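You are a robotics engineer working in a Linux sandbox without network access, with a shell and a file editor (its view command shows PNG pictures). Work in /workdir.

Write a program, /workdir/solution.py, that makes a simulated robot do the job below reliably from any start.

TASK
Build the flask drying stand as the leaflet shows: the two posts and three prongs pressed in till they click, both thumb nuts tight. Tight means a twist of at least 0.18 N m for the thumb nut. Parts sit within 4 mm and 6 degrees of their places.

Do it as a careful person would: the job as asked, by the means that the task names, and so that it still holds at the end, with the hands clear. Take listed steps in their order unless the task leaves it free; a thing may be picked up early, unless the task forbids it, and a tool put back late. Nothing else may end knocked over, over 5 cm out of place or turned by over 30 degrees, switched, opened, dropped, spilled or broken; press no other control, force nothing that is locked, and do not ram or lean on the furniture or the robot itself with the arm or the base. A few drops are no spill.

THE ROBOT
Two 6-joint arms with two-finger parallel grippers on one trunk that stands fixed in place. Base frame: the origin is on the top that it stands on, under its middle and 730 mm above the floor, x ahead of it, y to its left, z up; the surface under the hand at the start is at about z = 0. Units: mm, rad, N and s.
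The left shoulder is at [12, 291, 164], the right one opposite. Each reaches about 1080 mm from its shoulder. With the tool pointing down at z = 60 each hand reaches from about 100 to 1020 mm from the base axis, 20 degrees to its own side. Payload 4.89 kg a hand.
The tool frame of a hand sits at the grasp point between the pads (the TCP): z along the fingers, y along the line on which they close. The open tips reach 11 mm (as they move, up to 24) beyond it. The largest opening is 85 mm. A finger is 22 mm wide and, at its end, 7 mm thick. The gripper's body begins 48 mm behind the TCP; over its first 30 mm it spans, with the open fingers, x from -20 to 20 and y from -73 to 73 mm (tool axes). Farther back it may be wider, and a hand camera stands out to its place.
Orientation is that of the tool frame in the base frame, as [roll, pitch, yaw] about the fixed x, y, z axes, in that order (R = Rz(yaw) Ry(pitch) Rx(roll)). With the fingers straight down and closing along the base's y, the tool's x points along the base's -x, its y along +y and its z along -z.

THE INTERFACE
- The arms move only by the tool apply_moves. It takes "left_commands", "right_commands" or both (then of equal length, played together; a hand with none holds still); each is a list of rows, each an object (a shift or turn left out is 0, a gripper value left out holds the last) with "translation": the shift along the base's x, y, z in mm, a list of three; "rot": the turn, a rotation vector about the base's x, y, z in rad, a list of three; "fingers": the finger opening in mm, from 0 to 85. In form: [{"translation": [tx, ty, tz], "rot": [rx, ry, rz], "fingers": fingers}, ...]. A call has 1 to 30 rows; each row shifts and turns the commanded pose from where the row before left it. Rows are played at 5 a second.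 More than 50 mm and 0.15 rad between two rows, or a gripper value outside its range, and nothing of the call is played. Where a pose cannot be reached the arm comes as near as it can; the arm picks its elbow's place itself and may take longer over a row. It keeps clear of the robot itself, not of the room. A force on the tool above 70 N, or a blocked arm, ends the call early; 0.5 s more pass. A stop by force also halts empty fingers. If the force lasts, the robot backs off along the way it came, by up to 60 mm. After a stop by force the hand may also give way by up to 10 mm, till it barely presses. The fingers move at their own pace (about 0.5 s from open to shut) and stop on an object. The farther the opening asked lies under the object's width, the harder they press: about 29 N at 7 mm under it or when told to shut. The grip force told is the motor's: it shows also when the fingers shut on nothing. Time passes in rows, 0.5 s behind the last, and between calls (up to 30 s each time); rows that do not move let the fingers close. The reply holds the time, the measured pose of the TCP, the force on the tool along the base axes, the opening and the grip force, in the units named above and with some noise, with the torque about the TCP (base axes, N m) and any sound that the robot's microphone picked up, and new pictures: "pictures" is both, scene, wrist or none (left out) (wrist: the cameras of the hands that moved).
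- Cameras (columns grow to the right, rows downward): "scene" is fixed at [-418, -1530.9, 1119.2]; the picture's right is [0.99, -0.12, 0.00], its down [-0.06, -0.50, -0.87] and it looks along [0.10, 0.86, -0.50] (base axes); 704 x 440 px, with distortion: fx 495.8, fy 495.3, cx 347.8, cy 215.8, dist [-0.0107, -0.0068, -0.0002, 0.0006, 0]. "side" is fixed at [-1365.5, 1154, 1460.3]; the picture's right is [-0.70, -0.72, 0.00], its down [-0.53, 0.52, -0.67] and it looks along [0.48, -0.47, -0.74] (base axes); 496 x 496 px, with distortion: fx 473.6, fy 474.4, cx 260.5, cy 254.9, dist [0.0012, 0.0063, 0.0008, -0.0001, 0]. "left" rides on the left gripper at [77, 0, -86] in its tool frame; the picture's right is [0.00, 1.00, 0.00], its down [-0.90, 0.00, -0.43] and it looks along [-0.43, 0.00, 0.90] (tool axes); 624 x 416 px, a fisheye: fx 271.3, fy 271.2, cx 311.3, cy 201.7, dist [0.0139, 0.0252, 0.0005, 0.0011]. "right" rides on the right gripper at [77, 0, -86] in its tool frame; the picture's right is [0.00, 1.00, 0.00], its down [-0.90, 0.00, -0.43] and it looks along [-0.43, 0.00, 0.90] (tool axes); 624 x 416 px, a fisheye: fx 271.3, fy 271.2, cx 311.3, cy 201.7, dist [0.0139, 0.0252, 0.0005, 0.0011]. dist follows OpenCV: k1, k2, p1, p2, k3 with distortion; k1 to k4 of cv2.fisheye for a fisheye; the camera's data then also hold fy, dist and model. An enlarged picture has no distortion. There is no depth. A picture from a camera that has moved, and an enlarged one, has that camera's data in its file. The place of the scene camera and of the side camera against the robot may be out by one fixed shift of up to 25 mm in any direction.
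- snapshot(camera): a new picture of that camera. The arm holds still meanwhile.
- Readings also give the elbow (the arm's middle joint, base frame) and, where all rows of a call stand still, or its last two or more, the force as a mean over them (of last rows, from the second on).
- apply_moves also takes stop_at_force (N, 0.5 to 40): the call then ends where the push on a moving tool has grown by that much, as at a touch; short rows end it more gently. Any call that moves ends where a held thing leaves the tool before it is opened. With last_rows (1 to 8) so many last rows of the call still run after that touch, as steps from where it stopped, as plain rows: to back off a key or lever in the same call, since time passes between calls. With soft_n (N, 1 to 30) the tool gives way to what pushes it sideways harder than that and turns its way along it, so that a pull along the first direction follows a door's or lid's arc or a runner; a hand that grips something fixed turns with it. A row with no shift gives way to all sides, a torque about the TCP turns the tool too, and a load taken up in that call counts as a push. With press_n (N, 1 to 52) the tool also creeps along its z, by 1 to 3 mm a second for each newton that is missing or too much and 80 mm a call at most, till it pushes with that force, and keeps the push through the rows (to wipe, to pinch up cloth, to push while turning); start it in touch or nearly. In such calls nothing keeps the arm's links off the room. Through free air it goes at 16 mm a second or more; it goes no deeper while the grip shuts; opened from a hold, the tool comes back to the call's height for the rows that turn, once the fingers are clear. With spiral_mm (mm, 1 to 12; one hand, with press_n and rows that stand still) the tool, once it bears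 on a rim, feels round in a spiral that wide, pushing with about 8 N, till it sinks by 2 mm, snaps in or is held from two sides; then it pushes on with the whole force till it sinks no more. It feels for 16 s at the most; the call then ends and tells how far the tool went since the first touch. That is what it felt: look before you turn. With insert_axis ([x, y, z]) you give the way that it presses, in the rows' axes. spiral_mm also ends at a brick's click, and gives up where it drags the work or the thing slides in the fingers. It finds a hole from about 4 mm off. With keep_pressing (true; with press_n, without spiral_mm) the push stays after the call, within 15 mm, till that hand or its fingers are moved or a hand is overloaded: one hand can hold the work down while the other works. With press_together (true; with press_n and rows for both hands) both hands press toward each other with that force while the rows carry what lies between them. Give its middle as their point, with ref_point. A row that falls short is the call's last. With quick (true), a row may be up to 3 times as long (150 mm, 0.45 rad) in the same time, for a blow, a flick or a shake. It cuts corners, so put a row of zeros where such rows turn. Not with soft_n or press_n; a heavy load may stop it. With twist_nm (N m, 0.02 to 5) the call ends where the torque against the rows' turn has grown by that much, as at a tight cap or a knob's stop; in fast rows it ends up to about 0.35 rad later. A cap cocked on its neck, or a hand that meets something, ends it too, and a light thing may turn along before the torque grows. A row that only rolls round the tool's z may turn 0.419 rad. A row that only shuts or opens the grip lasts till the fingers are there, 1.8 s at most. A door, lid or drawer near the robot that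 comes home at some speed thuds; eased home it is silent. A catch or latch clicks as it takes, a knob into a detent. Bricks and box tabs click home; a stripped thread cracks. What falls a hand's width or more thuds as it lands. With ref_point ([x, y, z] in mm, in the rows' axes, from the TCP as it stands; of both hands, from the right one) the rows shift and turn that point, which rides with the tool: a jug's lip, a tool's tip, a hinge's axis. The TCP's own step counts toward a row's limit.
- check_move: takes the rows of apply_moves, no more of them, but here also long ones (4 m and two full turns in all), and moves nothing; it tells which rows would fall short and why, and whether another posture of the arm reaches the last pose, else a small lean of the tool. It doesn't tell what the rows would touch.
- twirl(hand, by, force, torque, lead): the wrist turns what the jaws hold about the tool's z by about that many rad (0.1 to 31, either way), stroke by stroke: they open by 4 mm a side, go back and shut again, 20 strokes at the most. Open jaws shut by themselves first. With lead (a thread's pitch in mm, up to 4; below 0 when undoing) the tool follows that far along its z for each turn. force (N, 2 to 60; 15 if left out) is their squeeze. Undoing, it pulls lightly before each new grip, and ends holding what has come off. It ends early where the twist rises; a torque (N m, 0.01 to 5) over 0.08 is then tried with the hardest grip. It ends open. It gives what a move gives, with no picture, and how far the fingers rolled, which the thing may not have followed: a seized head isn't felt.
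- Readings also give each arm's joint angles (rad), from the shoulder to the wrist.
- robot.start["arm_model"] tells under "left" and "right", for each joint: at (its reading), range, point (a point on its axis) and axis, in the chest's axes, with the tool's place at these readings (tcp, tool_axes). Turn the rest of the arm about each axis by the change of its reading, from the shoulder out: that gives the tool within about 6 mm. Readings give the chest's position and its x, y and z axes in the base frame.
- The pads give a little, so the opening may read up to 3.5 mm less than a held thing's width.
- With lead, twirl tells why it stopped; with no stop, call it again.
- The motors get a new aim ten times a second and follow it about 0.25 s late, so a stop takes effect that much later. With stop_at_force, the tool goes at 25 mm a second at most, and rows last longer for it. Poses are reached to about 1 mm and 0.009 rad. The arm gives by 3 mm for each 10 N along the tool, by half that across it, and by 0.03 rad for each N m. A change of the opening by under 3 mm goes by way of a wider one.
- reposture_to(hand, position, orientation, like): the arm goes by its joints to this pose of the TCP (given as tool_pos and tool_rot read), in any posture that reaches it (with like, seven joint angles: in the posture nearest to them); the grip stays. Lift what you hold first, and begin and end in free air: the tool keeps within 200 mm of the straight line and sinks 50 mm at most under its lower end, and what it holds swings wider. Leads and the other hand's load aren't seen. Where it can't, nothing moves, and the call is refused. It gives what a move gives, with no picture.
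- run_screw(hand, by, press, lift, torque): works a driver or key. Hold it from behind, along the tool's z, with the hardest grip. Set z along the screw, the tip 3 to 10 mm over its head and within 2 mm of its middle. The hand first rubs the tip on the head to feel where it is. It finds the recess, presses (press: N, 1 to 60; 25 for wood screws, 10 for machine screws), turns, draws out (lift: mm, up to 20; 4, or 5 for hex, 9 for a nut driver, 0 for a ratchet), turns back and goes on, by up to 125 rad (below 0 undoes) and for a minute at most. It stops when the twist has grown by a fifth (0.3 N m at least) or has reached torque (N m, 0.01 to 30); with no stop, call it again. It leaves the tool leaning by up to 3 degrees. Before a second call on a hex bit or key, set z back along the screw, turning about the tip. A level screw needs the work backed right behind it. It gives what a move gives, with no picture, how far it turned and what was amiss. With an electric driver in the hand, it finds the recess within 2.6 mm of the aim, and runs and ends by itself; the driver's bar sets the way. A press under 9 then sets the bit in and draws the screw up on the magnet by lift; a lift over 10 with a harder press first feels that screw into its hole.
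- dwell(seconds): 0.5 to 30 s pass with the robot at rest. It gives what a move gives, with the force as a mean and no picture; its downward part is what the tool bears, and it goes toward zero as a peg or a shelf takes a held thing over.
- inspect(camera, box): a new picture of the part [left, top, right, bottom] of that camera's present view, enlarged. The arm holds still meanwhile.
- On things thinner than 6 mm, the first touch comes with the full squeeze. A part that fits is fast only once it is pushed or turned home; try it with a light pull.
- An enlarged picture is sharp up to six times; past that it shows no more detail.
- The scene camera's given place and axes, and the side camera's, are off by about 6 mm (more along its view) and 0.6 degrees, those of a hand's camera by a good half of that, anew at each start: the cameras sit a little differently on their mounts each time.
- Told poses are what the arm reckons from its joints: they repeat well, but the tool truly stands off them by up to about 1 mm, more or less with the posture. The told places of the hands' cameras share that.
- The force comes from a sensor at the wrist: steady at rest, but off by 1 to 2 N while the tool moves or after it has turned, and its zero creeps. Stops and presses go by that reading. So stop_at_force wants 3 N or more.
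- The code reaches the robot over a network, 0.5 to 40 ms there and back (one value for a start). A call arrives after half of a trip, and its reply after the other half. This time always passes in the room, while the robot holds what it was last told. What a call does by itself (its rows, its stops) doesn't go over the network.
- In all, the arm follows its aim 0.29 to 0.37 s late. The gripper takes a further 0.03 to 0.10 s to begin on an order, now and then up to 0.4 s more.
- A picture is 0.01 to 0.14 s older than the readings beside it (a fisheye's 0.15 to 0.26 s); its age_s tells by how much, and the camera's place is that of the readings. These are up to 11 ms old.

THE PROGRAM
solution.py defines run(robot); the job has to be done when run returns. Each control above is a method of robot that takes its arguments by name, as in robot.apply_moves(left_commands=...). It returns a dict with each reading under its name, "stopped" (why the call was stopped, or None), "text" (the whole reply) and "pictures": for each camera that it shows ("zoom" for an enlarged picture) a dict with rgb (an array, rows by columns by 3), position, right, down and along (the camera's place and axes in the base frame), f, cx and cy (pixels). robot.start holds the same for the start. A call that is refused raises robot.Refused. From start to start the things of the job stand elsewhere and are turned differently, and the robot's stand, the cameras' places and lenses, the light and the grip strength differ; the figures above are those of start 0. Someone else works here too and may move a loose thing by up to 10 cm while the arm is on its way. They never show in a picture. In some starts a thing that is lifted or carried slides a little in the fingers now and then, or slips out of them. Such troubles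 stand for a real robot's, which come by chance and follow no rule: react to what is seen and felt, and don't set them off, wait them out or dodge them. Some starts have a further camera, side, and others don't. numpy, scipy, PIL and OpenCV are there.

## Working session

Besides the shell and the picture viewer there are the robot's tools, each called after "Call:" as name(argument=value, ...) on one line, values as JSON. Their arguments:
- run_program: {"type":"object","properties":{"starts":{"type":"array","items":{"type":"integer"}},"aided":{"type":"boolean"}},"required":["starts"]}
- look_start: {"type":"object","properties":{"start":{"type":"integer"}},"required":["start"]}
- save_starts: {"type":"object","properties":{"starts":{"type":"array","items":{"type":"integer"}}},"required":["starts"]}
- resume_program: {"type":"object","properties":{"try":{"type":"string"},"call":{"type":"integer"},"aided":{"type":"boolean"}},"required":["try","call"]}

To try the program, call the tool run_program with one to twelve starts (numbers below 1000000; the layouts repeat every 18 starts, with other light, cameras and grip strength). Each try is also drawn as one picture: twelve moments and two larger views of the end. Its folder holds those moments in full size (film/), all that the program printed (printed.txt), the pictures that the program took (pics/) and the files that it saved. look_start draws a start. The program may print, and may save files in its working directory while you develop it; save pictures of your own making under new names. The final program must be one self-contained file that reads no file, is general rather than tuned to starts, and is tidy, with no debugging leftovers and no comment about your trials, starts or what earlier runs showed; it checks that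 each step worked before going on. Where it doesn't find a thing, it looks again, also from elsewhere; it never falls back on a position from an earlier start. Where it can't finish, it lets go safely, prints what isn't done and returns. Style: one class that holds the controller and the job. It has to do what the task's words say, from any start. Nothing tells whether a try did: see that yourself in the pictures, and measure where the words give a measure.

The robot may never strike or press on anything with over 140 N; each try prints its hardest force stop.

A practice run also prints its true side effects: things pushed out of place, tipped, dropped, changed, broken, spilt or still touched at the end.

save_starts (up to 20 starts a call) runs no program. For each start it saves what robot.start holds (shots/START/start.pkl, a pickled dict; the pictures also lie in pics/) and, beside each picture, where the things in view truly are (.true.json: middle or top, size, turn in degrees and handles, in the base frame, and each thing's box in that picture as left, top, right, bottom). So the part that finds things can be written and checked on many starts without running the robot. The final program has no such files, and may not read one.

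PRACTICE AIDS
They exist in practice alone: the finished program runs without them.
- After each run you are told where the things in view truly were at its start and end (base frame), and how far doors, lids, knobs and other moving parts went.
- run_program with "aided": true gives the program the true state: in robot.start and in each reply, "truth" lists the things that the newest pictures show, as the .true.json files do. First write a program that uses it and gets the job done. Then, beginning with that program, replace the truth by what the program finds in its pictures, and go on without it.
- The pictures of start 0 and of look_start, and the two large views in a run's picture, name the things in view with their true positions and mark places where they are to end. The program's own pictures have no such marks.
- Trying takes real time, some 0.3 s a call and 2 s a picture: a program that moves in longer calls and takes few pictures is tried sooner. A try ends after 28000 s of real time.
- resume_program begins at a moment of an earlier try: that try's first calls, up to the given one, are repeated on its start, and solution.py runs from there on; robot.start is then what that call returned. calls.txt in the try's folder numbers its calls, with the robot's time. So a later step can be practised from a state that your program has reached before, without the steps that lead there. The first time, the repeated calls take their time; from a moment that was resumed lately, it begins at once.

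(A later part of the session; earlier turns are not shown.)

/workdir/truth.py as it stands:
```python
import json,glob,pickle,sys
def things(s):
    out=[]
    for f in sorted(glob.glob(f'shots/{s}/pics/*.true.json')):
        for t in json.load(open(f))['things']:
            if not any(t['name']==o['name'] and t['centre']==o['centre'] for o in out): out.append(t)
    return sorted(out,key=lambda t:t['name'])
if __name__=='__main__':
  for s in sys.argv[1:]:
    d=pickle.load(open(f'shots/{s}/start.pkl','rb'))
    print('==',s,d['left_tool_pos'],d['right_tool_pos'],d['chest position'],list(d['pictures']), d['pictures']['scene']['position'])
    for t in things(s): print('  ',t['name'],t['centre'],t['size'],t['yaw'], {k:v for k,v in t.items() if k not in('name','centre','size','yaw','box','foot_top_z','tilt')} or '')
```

```bash
cd /workdir; sed -n 300,372p runs/025_start110/log.txt | cut -c1-170; echo ......; sed -n 946,1010p runs/025_start108/log.txt | cut -c1-170
```

```text
  #147 t233 mv30 r  [213.2, 96.8, 259.9] F [2.7, 0.5, -0.3] Tz 0.16 g 47.2  
  #148 t236 mv9 r  [165.0, 175.2, 233.1] F [2.9, 0.2, -0.3] Tz 0.18 g 47.2  
  #149 t237 mv5 r  [165.1, 174.7, 130.9] F [3.1, 0.9, -0.5] Tz 0.16 g 47.2  
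  > set_down cup right
   #150 t244 mv28 r {'stop_at_force': 4.5} [164.5, 175.3, 25.4] F [0.0, -0.2, 1.3] Tz 0.02 g 47.2 STOP stopped in row 28 (right hand): the force on the tool changed by as
   #151 t245 mv2 r  [164.4, 175.3, 25.4] F [-0.2, -0.3, 0.5] Tz 0.02 g 66.0  
   #152 t246 mv5 r  [164.8, 174.7, 76.0] F [0.1, -0.1, 0.0] Tz -0.01 g 66.0  
< install False
#153 t248 mv5 r  [164.0, 174.4, 224.3] F [-0.2, 0.0, 0.0] Tz 0.0 g 66.0  
> install cup
 > pick cup
  plan cup ('right', array([165., 175.,  27.]), 'tilt 30', 'cost 8.4') 0.3s
  #154 t250 mv5 r  [176.1, 139.9, 341.3] F [-0.1, -0.2, 0.1] Tz 0.01 g 66.0  
  #155 t254 mv18 r  [157.0, 175.0, 331.3] F [-0.1, 0.0, 1.0] Tz -0.03 g 66.0  
  #156 t256 mv6 r  [164.6, 175.8, 234.2] F [-0.8, -0.3, 1.4] Tz -0.06 g 66.0  
  #157 t257 mv2 r  [164.5, 175.8, 234.3] F [-0.6, -0.2, 1.6] Tz -0.07 g 66.0  
  #158 snapshot right  
  > track cup
   #159 inspect right [260, 5, 358, 103] 
   fit cup q 0.97 seen 1.00 moved [ 0.99  4.27 -0.15] [-0. -3.  1.] 
  < track True at [170.6 179.6  23.7] yaw -0.2 tilt 90.2 | TRUE d [ 0.6  0.6 -0.3] yaw -90.0 tilt 90 
  #160 t260 mv9 r  [165.5, 179.2, 82.5] F [-0.3, 0.2, 1.2] Tz -0.09 g 66.0  
  #161 snapshot right  
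  > track cup
   #162 inspect right [230, 86, 387, 243] 
   fit cup q 0.90 seen 1.00 moved [-0.07 -0.28  0.22] [-0.  1. -0.] 
  < track True at [170.5 179.3  24. ] yaw -1.4 tilt 90.1 | TRUE d [0.5 0.3 0. ] yaw -90.0 tilt 90 
  > grasp cup right
   #163 t261 mv3 r  [165.5, 179.1, 82.5] F [-0.4, 0.1, 1.2] Tz -0.08 g 66.0  
   #164 t264 mv14 r {'stop_at_force': 7} [165.5, 179.8, 26.7] F [-0.4, -0.1, 0.3] Tz 0.01 g 66.0  
   #165 t266 mv2 r  [165.5, 179.9, 26.8] F [0.1, -0.1, 0.4] Tz 0.02 g 47.6  
   #166 t268 mv5 r  [165.5, 179.3, 81.6] F [0.0, -0.7, -0.1] Tz 0.03 g 47.6  
   #167 t269 mv5 r  [165.1, 178.7, 235.4] F [-0.2, -0.4, -1.2] Tz 0.02 g 47.6  
 > bring cup right
  #168 t272 mv11 r  [279.5, -46.3, 361.4] F [-0.6, 0.4, -1.0] Tz 0.06 g 47.6  
  #169 t275 mv10 r  [282.8, -130.8, 248.2] F [-2.5, 0.1, -1.8] Tz 0.38 g 47.6  
  #170 snapshot right  
  > measure_in_hand cup right
   fit cup q 0.97 seen 0.66 moved [-0.23 -1.29  1.04] [-8.  2.  0.] 
  < measure_in_hand True at [ 282.2 -134.6  244.2] yaw -98.4 tilt 0.7 | TRUE d [ 0.2 -0.6  0.2] yaw 76.0 tilt 1 inhand [-31.55   0.02  23.27] pitch 59.2
  > measure_base right
   #171 t276 mv4 r  [198.3, -118.2, 247.9] F [-2.0, -0.1, -1.7] Tz 0.27 g 47.6  
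   #172 snapshot right  
   #173 t278 mv2 r  [282.7, -131.4, 248.9] F [-2.4, -0.1, -2.0] Tz 0.34 g 47.6  
   #174 t279 mv4 r  [367.1, -143.1, 247.7] F [-1.9, -0.3, -1.8] Tz 0.26 g 47.2  
   #175 snapshot right  
   #176 t280 mv2 r  [282.4, -130.3, 248.4] F [-2.2, -0.4, -2.1] Tz 0.29 g 47.2  
   #177 t281 mv4 r  [288.7, -86.0, 170.0] F [-2.5, -0.3, -1.9] Tz 0.37 g 47.2  
   #178 snapshot right  
   #179 t283 mv3 r  [283.4, -131.2, 248.1] F [-2.1, -0.1, -1.9] Tz 0.28 g 47.2  
   > lose base
  < EXC measure_base RuntimeError('the base is not where it was seen')
 < EXC bring RuntimeError('the base is not where it was seen')
< EXC install RuntimeError('the base is not where it was seen')
PRINT Setback: the base is not where it was seen
> install cup
 #180 t287 mv19 r  [319.0, -29.8, 329.8] F [0.3, -0.5, -1.6] Tz 0.07 g 47.2  
 #181 snapshot right  
 > spot base
  cand base (None,) [(0.93, 276.0, -28.0), (0.73, 280.0, -16.0), (0.62, 265.0, -35.0)]
  #182 inspect right [207, 52, 409, 254] 
  fit base q 0.93 seen 0.59 moved [ 2.89 -0.61  0.01] [ 0. -0. -6.] 
 < spot True at [279.2 -29.   26. ] yaw -68.4 tilt 0.0 | TRUE d [ 0.2 -0.   0. ] yaw -68.0 tilt 0 
 > bring cup right
  #183 t292 mv16 r  [280.0, -128.6, 247.0] F [-1.8, 0.3, -1.3] Tz 0.26 g 47.2  
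  #184 snapshot right  
  > measure_in_hand cup right
   fit cup q 0.97 seen 0.65 moved [-0.27  1.02 -0.32] [4. 2. 0.] 
  < measure_in_hand True at [ 281.2 -131.3  242.7] yaw -68.7 tilt 0.1 | TRUE d [ 1.2 -0.3  0.7] yaw 103.0 tilt 0 inhand [-32.36  -0.1   22.53] pitch 59.4
  > measure_base right
   #185 t293 mv4 r  [200.8, -159.3, 247.4] F [-1.2, 0.2, -1.3] Tz 0.21 g 47.2  
   #186 snapshot right  
   #187 t294 mv2 r  [280.6, -129.1, 246.1] F [-2.0, 0.1, -1.5] Tz 0.3 g 47.2  
......
> install prong 1
 > pick prong 1
  plan prong 1 ('left', array([ 130., -180.,   29.]), 'tilt 38', 'cost 8.1') 0.7s
  #442 t792 mv11 r  [-210.5, -923.5, 539.7] F [-5.7, -15.5, 7.2] Tz 0.11 g 85.2  
  #443 t796 mv14 l  [186.7, -164.6, 331.0] F [2.2, -0.8, 1.0] Tz 0.03 g 32.0  
  #444 t800 mv15 l  [32.5, -276.2, 237.1] F [5.8, -0.5, 1.6] Tz 0.22 g 32.0  
  #445 t801 mv2 l  [32.5, -276.3, 237.0] F [5.6, -0.8, 1.4] Tz 0.22 g 32.0  
  #446 snapshot left  
  > track prong 1
   #447 inspect left [272, 102, 345, 175] 
   fit prong 1 q 0.83 seen 1.00 moved [-1.44 -0.58  0.7 ] [ 2. -2.  9.] 
  < track True at [ 169.6 -140.6    8.2] yaw 45.1 tilt 90.2 | TRUE d [-1.4 -1.6  1.2] yaw 135.0 tilt 91 
  #448 t804 mv12 l  [128.2, -180.9, 59.4] F [5.8, -0.7, 2.0] Tz 0.25 g 32.0  
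  #449 snapshot left  
  > track prong 1
   #450 inspect left [255, 154, 360, 259] 
   fit prong 1 q 0.78 seen 1.00 moved [-1.05 -1.15 -0.14] [-1.  1. -2.] 
  < track True at [ 168.4 -141.7    8.2] yaw 44.0 tilt 90.1 | TRUE d [-2.6 -2.7  1.2] yaw 135.0 tilt 91 
  > grasp prong 1 left 30
   #451 t806 mv3 l  [127.8, -183.0, 59.4] F [5.8, -1.3, 1.9] Tz 0.28 g 32.0  
   #452 t807 mv3 l  [127.9, -183.0, 59.4] F [5.6, -0.5, 2.0] Tz 0.22 g 32.0  
   #453 t810 mv8 l {'stop_at_force': 7} [128.0, -183.1, 29.6] F [-0.3, -0.1, -0.4] Tz -0.01 g 32.0  
   #454 t811 mv2 l  [128.0, -183.1, 29.6] F [-0.2, -0.5, -0.2] Tz 0.02 g 13.2  
   #455 t813 mv3 l  [127.8, -182.8, 59.9] F [0.0, -0.3, -1.0] Tz 0.01 g 13.2  
   #456 t814 mv5 l  [127.8, -182.9, 237.4] F [-0.4, -0.6, -0.8] Tz 0.0 g 13.2  
 > bring prong 1 left
  #457 t820 mv24 l  [291.8, 120.1, 330.5] F [-4.2, -0.3, -0.9] Tz -0.25 g 13.2  
  #458 snapshot left  
  > measure_in_hand prong 1 left
   fit prong 1 q 0.47 seen 0.76 moved [ 0.08  0.1  -0.22] [ 1. -1.  0.] 
   fit prong 1 q 0.45 seen 0.77 moved [ 0.56  1.   -0.86] [-10.   3.  -0.] 
   fit prong 1 q 0.35 seen 0.79 moved [ 1.17  2.53 -1.45] [-7.  2. -0.] 
   fit prong 1 q 0.24 seen 0.83 moved [-1.12 -2.6   0.25] [-9.  4. -0.] 
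   fit prong 1 q 0.28 seen 0.88 moved [-0.09  0.28  0.33] [ 6. -1.  0.] 
   fit prong 1 q 0.35 seen 0.76 moved [1.28 3.24 0.54] [ 37. -15.   0.] 
   fit prong 1 q 0.39 seen 0.81 moved [-0.84 -1.81 -0.63] [-21.   9.   0.] 
   fit prong 1 q 0.46 seen 0.74 moved [-0.55 -1.59  0.42] [ 1. -1. -0.] 
   fit prong 1 q 0.17 seen 0.85 moved [-0.22 -0.7  -0.21] [-6.  2. -0.] 
   fit prong 1 q 0.48 seen 0.68 moved [-0.32 -0.54  0.13] [15. -5.  0.] 
   fit prong 1 q 0.47 seen 0.84 moved [-1.81 -4.38 -0.48] [-21.   9.  -0.] 
   fit prong 1 q 0.49 seen 0.55 moved [-0.53 -1.41  0.04] [11. -5.  0.] 
   fit prong 1 q 0.36 seen 0.84 moved [-0.1  -0.4  -0.45] [-5.  2. -0.] 
   fit prong 1 q 0.44 seen 0.39 moved [-1.03 -2.56  0.91] [-9.  4. -0.] 
   fit prong 1 q 0.52 seen 0.82 moved [ 1.07  2.38 -0.89] [ 0. -0. -0.] 
  < measure_in_hand True at [300.  139.6 272.5] yaw 68.0 tilt 0.5 | TRUE d [-1.  -0.4  3.5] yaw -9.0 tilt 1 inhand [-83.77  -0.3   91.4 ] pitch 52.5
  > measure_base left
   #459 t822 mv4 l  [371.2, 89.0, 331.2] F [-4.5, 0.2, -1.3] Tz -0.31 g 13.2  
   #460 snapshot left  
   #461 t823 mv2 l  [291.3, 119.6, 329.8] F [-4.9, 0.0, -1.5] Tz -0.32 g 13.2  
   #462 t825 mv4 l  [212.9, 152.5, 330.1] F [-4.8, 0.1, -1.3] Tz -0.31 g 13.2  
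   #463 snapshot left  
   #464 t826 mv2 l  [291.6, 119.7, 330.9] F [-4.5, -0.3, -1.4] Tz -0.29 g 13.2  
   #465 t828 mv5 l  [272.2, 68.7, 259.1] F [-4.5, 0.3, -1.5] Tz -0.28 g 13.2  
   #466 snapshot left  
   #467 t829 mv3 l  [291.9, 120.3, 330.4] F [-4.7, -0.3, -1.5] Tz -0.31 g 13.2  
   #468 t831 mv4 l  [311.1, 171.1, 401.8] F [-5.3, -0.1, -1.5] Tz -0.37 g 13.2  
   #469 snapshot left  
   #470 t832 mv2 l  [292.5, 120.3, 330.9] F [-4.2, 0.1, -0.9] Tz -0.26 g 13.2  
   > lose base
  < EXC measure_base RuntimeError('the base is not where it was seen')
 < EXC bring RuntimeError('the base is not where it was seen')
< EXC install RuntimeError('the base is not where it was seen')
PRINT Setback: the base is not where it was seen
> install prong 1
 #471 t834 mv8 l  [260.3, 143.1, 457.9] F [-6.2, 0.1, -2.0] Tz -0.23 g 13.2  
```

```bash
cd /workdir; sed -n 1447,1459p runs/025_start105/log.txt | cut -c1-200; echo ....;  sed -n 947,1120p runs/025_start105/log.txt | grep -v "inspect\|> track\|< track\|> pick" | cut -c1-170 | head -120
```

```text
  plan_push prong 1 ('left', array([527.,   3.,   3.]), array([-0.93,  0.37,  0.  ]), 100, 'gain 47') 0.7s
  > nudge prong 1
   #640 t1021 mv9 l  [420.2, -108.3, 231.8] F [0.7, 0.4, -1.4] Tz -0.02 g 85.1  
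   #641 t1022 mv2 l  [420.3, -108.2, 231.7] F [0.9, 0.3, -1.6] Tz -0.01 g 0.0  
   #642 t1025 mv11 l  [506.4, -30.2, 61.3] F [0.1, 0.4, -0.1] Tz -0.05 g 0.0  
   #643 t1029 mv14 l {'stop_at_force': 5} [523.5, -15.1, 27.1] F [-0.4, -0.5, -0.6] Tz 0.01 g 0.0  
   #644 t1034 mv25 l {'stop_at_force': 7} [430.7, 22.7, 27.1] F [0.8, 0.7, -0.3] Tz 0.0 g 0.0  
   #645 t1035 mv1 l  [432.7, 21.4, 26.9] F [0.9, 0.1, -0.5] Tz 0.04 g 0.0  
   > lose prong 1
   #646 t1037 mv7 l  [328.4, -72.1, 232.7] F [0.3, 0.6, -1.1] Tz -0.03 g 0.0  
< install False
#647 t1038 mv2 l  [329.7, -72.2, 232.8] F [0.0, 0.6, -0.6] Tz -0.04 g 17.9  
> install prong 1
....
  < examine True at [418.7 -14.7   9.1] yaw 177.0 tilt 180.0 | TRUE d [-0.3  0.3  0.1] yaw 102.0 tilt 180 
  plan nut 1 None 0.0s
 < pick False
 > shift_aside nut 1
   plan nut 1 None 0.0s
  < pick False
   plan nut 1 None 0.0s
  < pick False
   plan nut 1 None 0.0s
  < pick False
   plan nut 1 None 0.0s
  < pick False
   plan nut 1 None 0.0s
  < pick False
   plan nut 1 None 0.0s
  < pick False
   plan nut 1 None 1.5s
  < pick False
   plan nut 1 None 1.4s
  < pick False
   plan nut 1 ('left', array([419.,  -1.,  28.]), 'tilt 45', 'cost 8.6') 1.5s
   #453 t692 mv28 l  [420.1, -0.7, 235.2] F [-0.5, -1.1, 0.6] Tz 0.03 g 85.1  
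   #454 t693 mv2 l  [420.1, -0.7, 235.1] F [-0.7, -1.0, 0.9] Tz 0.06 g 46.4  
   #455 snapshot left  
    fit nut 1 q 0.59 seen 0.51 moved [0.33 0.87 0.02] [-0. -0.  2.] 
   #457 t696 mv10 l  [418.4, 0.3, 57.7] F [-1.5, -0.5, 1.3] Tz 0.19 g 46.4  
   #458 snapshot left  
    fit nut 1 q 0.93 seen 0.75 moved [-0.44 -0.24 -0.1 ] [-0. -0.  7.] 
   > grasp nut 1 left 30
    #460 t697 mv3 l  [419.6, -1.2, 57.3] F [-1.0, -0.3, 0.9] Tz 0.08 g 46.4  
    #461 t698 mv3 l  [419.7, 0.1, 57.2] F [-1.1, -1.0, 0.7] Tz 0.11 g 46.4  
    #462 t699 mv3 l  [419.5, -0.6, 56.9] F [-1.2, -0.6, 0.5] Tz 0.1 g 46.4  
    #463 t701 mv3 l  [420.3, -0.9, 58.3] F [-1.2, -0.3, 0.5] Tz 0.12 g 46.4  
    #464 t703 mv8 l {'stop_at_force': 7} [420.1, -0.9, 27.6] F [0.2, -0.6, 0.5] Tz -0.02 g 46.4  
    #465 t704 mv2 l  [420.1, -0.9, 27.7] F [0.1, -0.4, 0.2] Tz -0.02 g 26.9  
    #466 t705 mv3 l  [419.7, -0.7, 57.9] F [0.8, 0.1, -0.4] Tz -0.09 g 26.9  
    #467 t707 mv5 l  [419.6, -0.5, 236.3] F [0.3, 0.7, -0.3] Tz -0.01 g 26.9  
  #468 t710 mv12 r  [-237.8, -687.8, 419.3] F [6.4, 1.7, -1.0] Tz -0.01 g 32.0  
  #469 t711 mv2 l  [396.4, -34.0, 275.4] F [1.1, 0.0, -0.5] Tz -0.11 g 26.9  
  #470 t714 mv13 l  [249.3, 14.8, 380.3] F [1.7, 1.0, -1.1] Tz 0.12 g 26.9  
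  #471 t716 mv7 l  [239.9, -89.1, 234.5] F [1.9, 1.2, -0.9] Tz 0.19 g 26.9  
  #472 t718 mv5 l  [239.4, -88.2, 133.5] F [2.5, 1.0, -1.0] Tz 0.25 g 26.9  
  > set_down nut 1 left
   #473 t724 mv29 l {'stop_at_force': 4.5} [239.7, -88.2, 27.5] F [-1.0, 0.2, 0.9] Tz -0.11 g 26.9 STOP stopped in row 29 (left hand): the force on the tool changed by as
   #474 t725 mv2 l  [239.7, -88.2, 27.5] F [-1.1, 0.6, 0.3] Tz -0.13 g 46.1  
   #475 t726 mv3 l  [239.9, -88.4, 60.0] F [-0.4, 0.4, -0.1] Tz -0.05 g 46.1  
< install False
#476 t728 mv5 l  [239.7, -88.1, 229.6] F [-0.8, 0.2, -0.6] Tz -0.1 g 46.1  
> install nut 1
  plan nut 1 None 0.2s
 < pick False
 > shift_aside nut 1
   plan nut 1 None 0.1s
  < pick False
   plan nut 1 None 0.1s
  < pick False
   plan nut 1 None 0.1s
  < pick False
   plan nut 1 None 0.1s
  < pick False
   plan nut 1 None 0.1s
  < pick False
   plan nut 1 None 0.1s
  < pick False
   plan nut 1 ('left', array([240., -69.,  27.]), 'tilt 0', 'cost 1.6') 0.2s
   #477 t733 mv16 l  [160.9, -59.8, 335.0] F [-1.3, 0.0, 0.1] Tz -0.02 g 46.1  
   #478 t736 mv14 l  [240.3, -67.6, 235.4] F [-2.1, -0.4, 1.4] Tz 0.07 g 46.1  
   #479 t738 mv2 l  [240.3, -67.6, 235.4] F [-2.0, -0.4, 1.4] Tz 0.07 g 46.1  
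   #480 snapshot left  
    fit nut 1 q 0.86 seen 0.66 moved [ 0.22  0.73 -0.01] [ 0.  0. -2.] 
   #482 t740 mv10 l  [240.1, -68.0, 64.5] F [-2.2, -0.5, 1.4] Tz 0.1 g 46.1  
   #483 snapshot left  
    fit nut 1 q 1.00 seen 0.60 moved [ 0.54  0.26 -0.41] [ 1. -0. -5.] 
   > grasp nut 1 left
    #485 t742 mv3 l  [241.2, -67.2, 63.6] F [-1.8, 0.1, 1.2] Tz 0.07 g 46.1  
    #486 t744 mv10 l {'stop_at_force': 7} [240.6, -67.4, 26.5] F [-0.1, 0.3, 0.2] Tz 0.0 g 46.1  
    #487 t745 mv2 l  [240.5, -67.5, 26.4] F [0.1, -0.1, -0.3] Tz 0.01 g 26.9  
    #488 t747 mv4 l  [240.5, -67.3, 64.4] F [0.3, 0.1, -0.6] Tz 0.01 g 26.9  
    #489 t748 mv5 l  [241.2, -67.6, 234.8] F [0.1, -1.3, -1.2] Tz -0.01 g 26.9  
  #490 t750 mv5 l  [311.4, -69.8, 234.9] F [-0.2, -0.8, -0.3] Tz 0.01 g 26.9  
  #491 t752 mv5 l  [309.6, -68.6, 132.9] F [0.2, -0.1, -0.6] Tz 0.0 g 26.9  
  > set_down nut 1 left
   #492 t758 mv28 l {'stop_at_force': 4.5} [309.7, -69.1, 26.4] F [-0.3, -0.1, 0.9] Tz 0.01 g 26.9 STOP stopped in row 28 (left hand): the force on the tool changed by as
   #493 t759 mv2 l  [309.7, -69.1, 26.4] F [-0.6, 0.1, 0.2] Tz 0.01 g 46.1  
   #494 t760 mv3 l  [309.2, -68.6, 60.4] F [0.2, 0.1, 0.0] Tz -0.02 g 46.1  
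< install False
#495 t762 mv5 l  [310.3, -68.3, 229.1] F [0.0, -0.3, 0.2] Tz -0.03 g 46.1  
> install nut 1
  plan nut 1 None 0.2s
 < pick False
 > shift_aside nut 1
   plan nut 1 None 0.2s
  < pick False
   plan nut 1 None 0.2s
  < pick False
   plan nut 1 None 0.2s
  < pick False
   plan nut 1 None 0.2s
  < pick False
   plan nut 1 None 0.1s
  < pick False
   plan nut 1 None 0.2s
  < pick False
   plan nut 1 ('left', array([310., -69.,  27.]), 'tilt 0', 'cost 1.3') 0.2s
   #496 t764 mv2 l  [310.3, -68.3, 229.2] F [0.2, -1.0, -0.2] Tz -0.01 g 46.1  
   #497 snapshot left  
    fit nut 1 q 0.96 seen 0.66 moved [ 0.37 -0.88 -0.02] [0. 0. 2.] 
   #499 t767 mv9 l  [310.0, -69.9, 64.6] F [0.0, -0.2, 0.8] Tz 0.02 g 46.1  
   #500 snapshot left  
    fit nut 1 q 1.00 seen 0.60 moved [ 0.27  0.47 -0.35] [0. 0. 5.] 
   > grasp nut 1 left
    #502 t768 mv3 l  [309.9, -70.2, 63.7] F [-0.2, -0.3, 0.6] Tz -0.02 g 46.1  
    #503 t769 mv3 l  [310.3, -69.1, 63.9] F [0.1, 0.1, 0.7] Tz 0.0 g 46.1  
    #504 t772 mv10 l {'stop_at_force': 7} [310.4, -69.4, 27.2] F [0.3, -0.3, 0.7] Tz 0.0 g 46.1  
    #505 t773 mv2 l  [310.4, -69.4, 27.2] F [0.4, -0.4, 0.7] Tz 0.02 g 27.2  
    #506 t775 mv4 l  [309.8, -69.0, 64.8] F [-0.7, -0.2, -0.8] Tz -0.01 g 27.2  
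    #507 t776 mv5 l  [310.4, -68.4, 235.9] F [-0.2, 0.0, -0.9] Tz -0.02 g 27.2  
  #508 t779 mv9 l  [451.8, 36.0, 235.3] F [0.2, 0.0, -1.1] Tz -0.03 g 27.2  
  #509 t780 mv5 l  [450.3, 36.0, 134.0] F [-0.5, 0.0, -0.9] Tz -0.01 g 27.2  
  > set_down nut 1 left
```

```bash
cd /workdir; cat dv.py sh2.py cr.py pl.py | cut -c1-260
```

```text
import pickle,glob,json,sys,re,time,os
os.environ['OMP_NUM_THREADS']='1'; os.environ['OPENBLAS_NUM_THREADS']='1'
import truth
exec(compile(''.join(open(f).read() for f in sorted(glob.glob('/workdir/src/*.py'))),'/workdir/main.py','exec'))
open('/workdir/main.py','w').write(''.join(open(f).read() for f in sorted(glob.glob('/workdir/src/*.py'))))
np.set_printoptions(suppress=True,precision=2,linewidth=200)
def surveys():
    for d in sorted(glob.glob('/workdir/runs/01[34]_*')):
        n=int(d.split('start')[1]); yield n,pickle.load(open(d+'/survey.pkl','rb'))
def builder(readings): return StandBuilder(SimpleNamespace(start=readings))
TN={'leaflet':'drying stand leaflet','base':'drying stand base','holder':'peg holder','grid':'draining grid','shelf':'slotted shelf','cup':'brush cup','nut':'thumb nut','post':'square post','prong':'flask prong'}
def yaw_of(T): return np.degrees(np.arctan2(T[1,0],T[0,0]))
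def draw(view,edges,pose,im=None,col=(255,0,255)):
    if im is None: im=np.clip(view.image*130,0,255).astype(np.uint8)[:,:,::-1].copy()
    for c,_ in edges:
        for u in project(view,outline_samples(view,carry(pose,c))[0]):
            if abs(u).max()<5000: cv2.circle(im,(int(u[0]*16),int(u[1]*16)),8,col,-1,cv2.LINE_AA,4)
    return im
class Run:
    def __init__(r,key):
        r.dir=sorted(glob.glob('/workdir/runs/%s*'%key))[0]; r.states=pickle.load(open(r.dir+'/states.pkl','rb'))
        fs=sorted([f for f in glob.glob(r.dir+'/pics/*.png') if not os.path.basename(f).startswith('000')],key=lambda f:int(os.path.basename(f).split('_')[0]))
        ks=[k for k in sorted(r.states) if 'truth' in r.states[k]]
        r.files=dict(zip(ks,fs))
    def pic(r,n):
        p=json.load(open(r.files[n][:-3]+'json')); p['rgb']=cv2.imread(r.files[n])[:,:,::-1].copy(); return p
    def at(r,n):
        st=r.states[n]; s=builder(st['readings'])
        for k,(p,c) in st['things'].items():
            if k in s.things: s.things[k].pose,s.things[k].carrier=p,c
        for k,t in s.things.items(): t.found=st["flags"][k][0] if "flags" in st else t.pose is not None
        s.mount_error=st['mount']; s.table_colour=dict(st['colour']); s.calibrated={h for h in HANDS if st['mount'][h].any()}
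        return s,s.view_from(st['args']['camera'],r.pic(n))
    def truth(r,n):
        return next(r.states[k]['truth'] for k in sorted(r.states,reverse=True) if k<=n and r.states[k]['control']=='snapshot')
def sheet(ims,cols,scale=1,out='/workdir/v/a.png'):
    H=max(i.shape[0] for i in ims); ims=[np.pad(i,((0,H-i.shape[0]),(0,624-i.shape[1]),(0,0))) for i in ims]
    ims+=[0*ims[0]]*(-len(ims)%cols)
    cv2.imwrite(out,cv2.resize(np.vstack([np.hstack(ims[i:i+cols]) for i in range(0,len(ims),cols)]),None,fx=scale,fy=scale,interpolation=cv2.INTER_AREA))
# sh2.py run n1 n2 ... : montage of pictures (zooms allowed), 312 px tall cells
from dv import *
R=Run(sys.argv[1]); ims=[]
for n in map(int,sys.argv[2:]):
    im=cv2.imread(R.files[n]); k=416/max(im.shape[0],im.shape[1]*416/624); im=cv2.resize(im,None,fx=k,fy=k,interpolation=cv2.INTER_AREA); cv2.putText(im,str(n),(5,20),0,0.7,(0,0,255),2); ims.append(im[:416,:624])
h=[np.pad(i,((0,416-i.shape[0]),(0,0),(0,0))) for i in ims]; rows=[[]]
for i in h:
    if sum(j.shape[1] for j in rows[-1])+i.shape[1]>1700: rows.append([])
    rows[-1].append(i)
rows=[np.hstack(r) for r in rows]; W=max(r.shape[1] for r in rows)
cv2.imwrite('v/a.png',np.vstack([np.pad(r,((0,0),(0,W-r.shape[1]),(0,0))) for r in rows]))
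# cr.py run:n:x:y:z ... : enlarged crops about points
from dv import *
ims=[]
for a in sys.argv[1:]:
    k,n,*c=a.split(':'); R=Run(k if '_' in k else '022_start'+k); s,v=R.at(int(n)); u=project(v,np.array(c,float))
    im=cv2.getRectSubPix(cv2.imread(R.files[int(n)]),(150,120),tuple(map(float,u))); im=cv2.resize(im,(400,320),interpolation=cv2.INTER_CUBIC); cv2.putText(im,k+':'+n,(5,20),0,0.6,(0,0,255),2); ims.append(im)
ims+=[0*ims[0]]*(-len(ims)%4)
cv2.imwrite('v/a.png',np.vstack([np.hstack(ims[i:i+4]) for i in range(0,len(ims),4)]))
# pl.py part thing : which plate places of a fallen part have a plan
from dv import *
rng=np.random.default_rng(int(sys.argv[1])); name=sys.argv[2]
for key in (['023_start79','023_start83','023_start86'],['023_start80','023_start85','023_start88'])[int(sys.argv[1])]:
    m=pickle.load(open(Run(key).dir+'/marks.pkl','rb')); st=next(m[k] for k in sorted(m,reverse=True) if not m[k]['flags'][name][1])
    s=builder(st['readings'])
    for k,t in s.things.items(): (t.pose,t.carrier),(t.found,t.done)=st['things'][k],st['flags'][k]
    s.leaflet_doubt=1; th=s.things[name]; B=s.things['base'].pose; k=0
    while k<int(sys.argv[3]):
        way=rng.choice([1,0,0,-1]) if name[:3]=='nut' else 0; x,y,yaw=rng.uniform(-125,125),rng.uniform(-70,70),rng.uniform(0,6.28)
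        for h in (24,34,40,None):
            if h is None: break
            P=B@shift(x,y)@turn(z=yaw)@rest(th.kind,way,height=h); sp=spheres_of(th.kind,P)
            if min((distance_to_blocks(sp[:,:3],p,b)-sp[:,3]).min() for p,b,n in s.obstacles() if n!=name)>-2.5: break
        if h is None or (h==40 and name[:3]=='nut'): continue
        k+=1; th.pose,th.carrier,th.found=P,None,True; t0=time.time(); out='direct'; p=s.plan(th,B@SEATS[name])
        if not p: out='aside'; p=next((p for p in (s.plan(th,pl) for w in (UPRIGHT,LYING) for pl in s.free_places(th,w)[:2]) if p),None)
        if not p: p=s.plan_push(th); out='NONE' if not p else 'push way %s stroke %d gain %.0f'%((p.way@B[:3,:3])[:2],p.stroke,p.gain)
        print(key[-2:],'(%.0f %.0f h%d) yaw %.0f way %d'%(x,y,h,np.degrees(yaw),way),out,'%.0fs'%(time.time()-t0),flush=True)
```

```bash
cd /workdir; ls; wc -l src/*.py; cat mk.sh
```

```text
__pycache__
b1.py
b2.py
b3.py
b4.py
br.py
bw.py
bw2.py
bw3.py
c1.py
c2.py
c3.py
c4.py
cal.py
cr.py
d1.py
d2.py
d3.py
d3_0.pkl
d3_1.pkl
d3r.py
d4.py
d5.py
d5a.txt
d5b.txt
dbg.py
dbg2.py
dd.py
dv.py
e1.py
ed.py
ex.py
ex2.py
ex3.py
ex4.py
exs.py
extra.py
extra_drop.py
extra_drop2.py
feat.pkl
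fk.py
g1.py
g2.py
g3.py
geo.py
gl.py
gl2.py
h1.py
kin.py
lf.py
lg.sh
lib0.py
main.py
mk.sh
mont.py
mv.py
nq.py
nw.pkl
nw.py
nw2.py
p1.py
p1_0.txt
p1_1.txt
p2.py
p3.py
pics
pl.py
q.py
runs
sh.py
sh2.py
shots
sl.py
solution.py
src
src_v1
src_v2
src_v3
src_v4
src_v5
src_v6
start0
t1.py
t_survey.py
tail.py
tq.py
tq2.py
truth.py
v
zn.py
   200 src/a_geom.py
   229 src/b_parts.py
   342 src/b_vision.py
   248 src/c_motion.py
   105 src/d_see.py
   290 src/e_find.py
   194 src/f_plan.py
   400 src/g_job.py
  2008 total
#!/bin/bash
# mk.sh [final | resume RUN CALL] ; extra.py (if there) is appended to dev builds
cd /workdir; cat src/*.py > main.py
if [ "$1" = final ]; then cp main.py solution.py; else cat main.py tail.py > solution.py; [ -f extra.py ] && cat extra.py >> solution.py; fi
if [ "$1" = resume ]; then python3 -c "
import pickle,glob
m=pickle.load(open(glob.glob('runs/$2*')[0]+'/marks.pkl','rb')); print('RESUME=%r'%pickle.dumps(m[$3]))" >> solution.py; fi
python3 -m py_compile solution.py && wc -l solution.py
```

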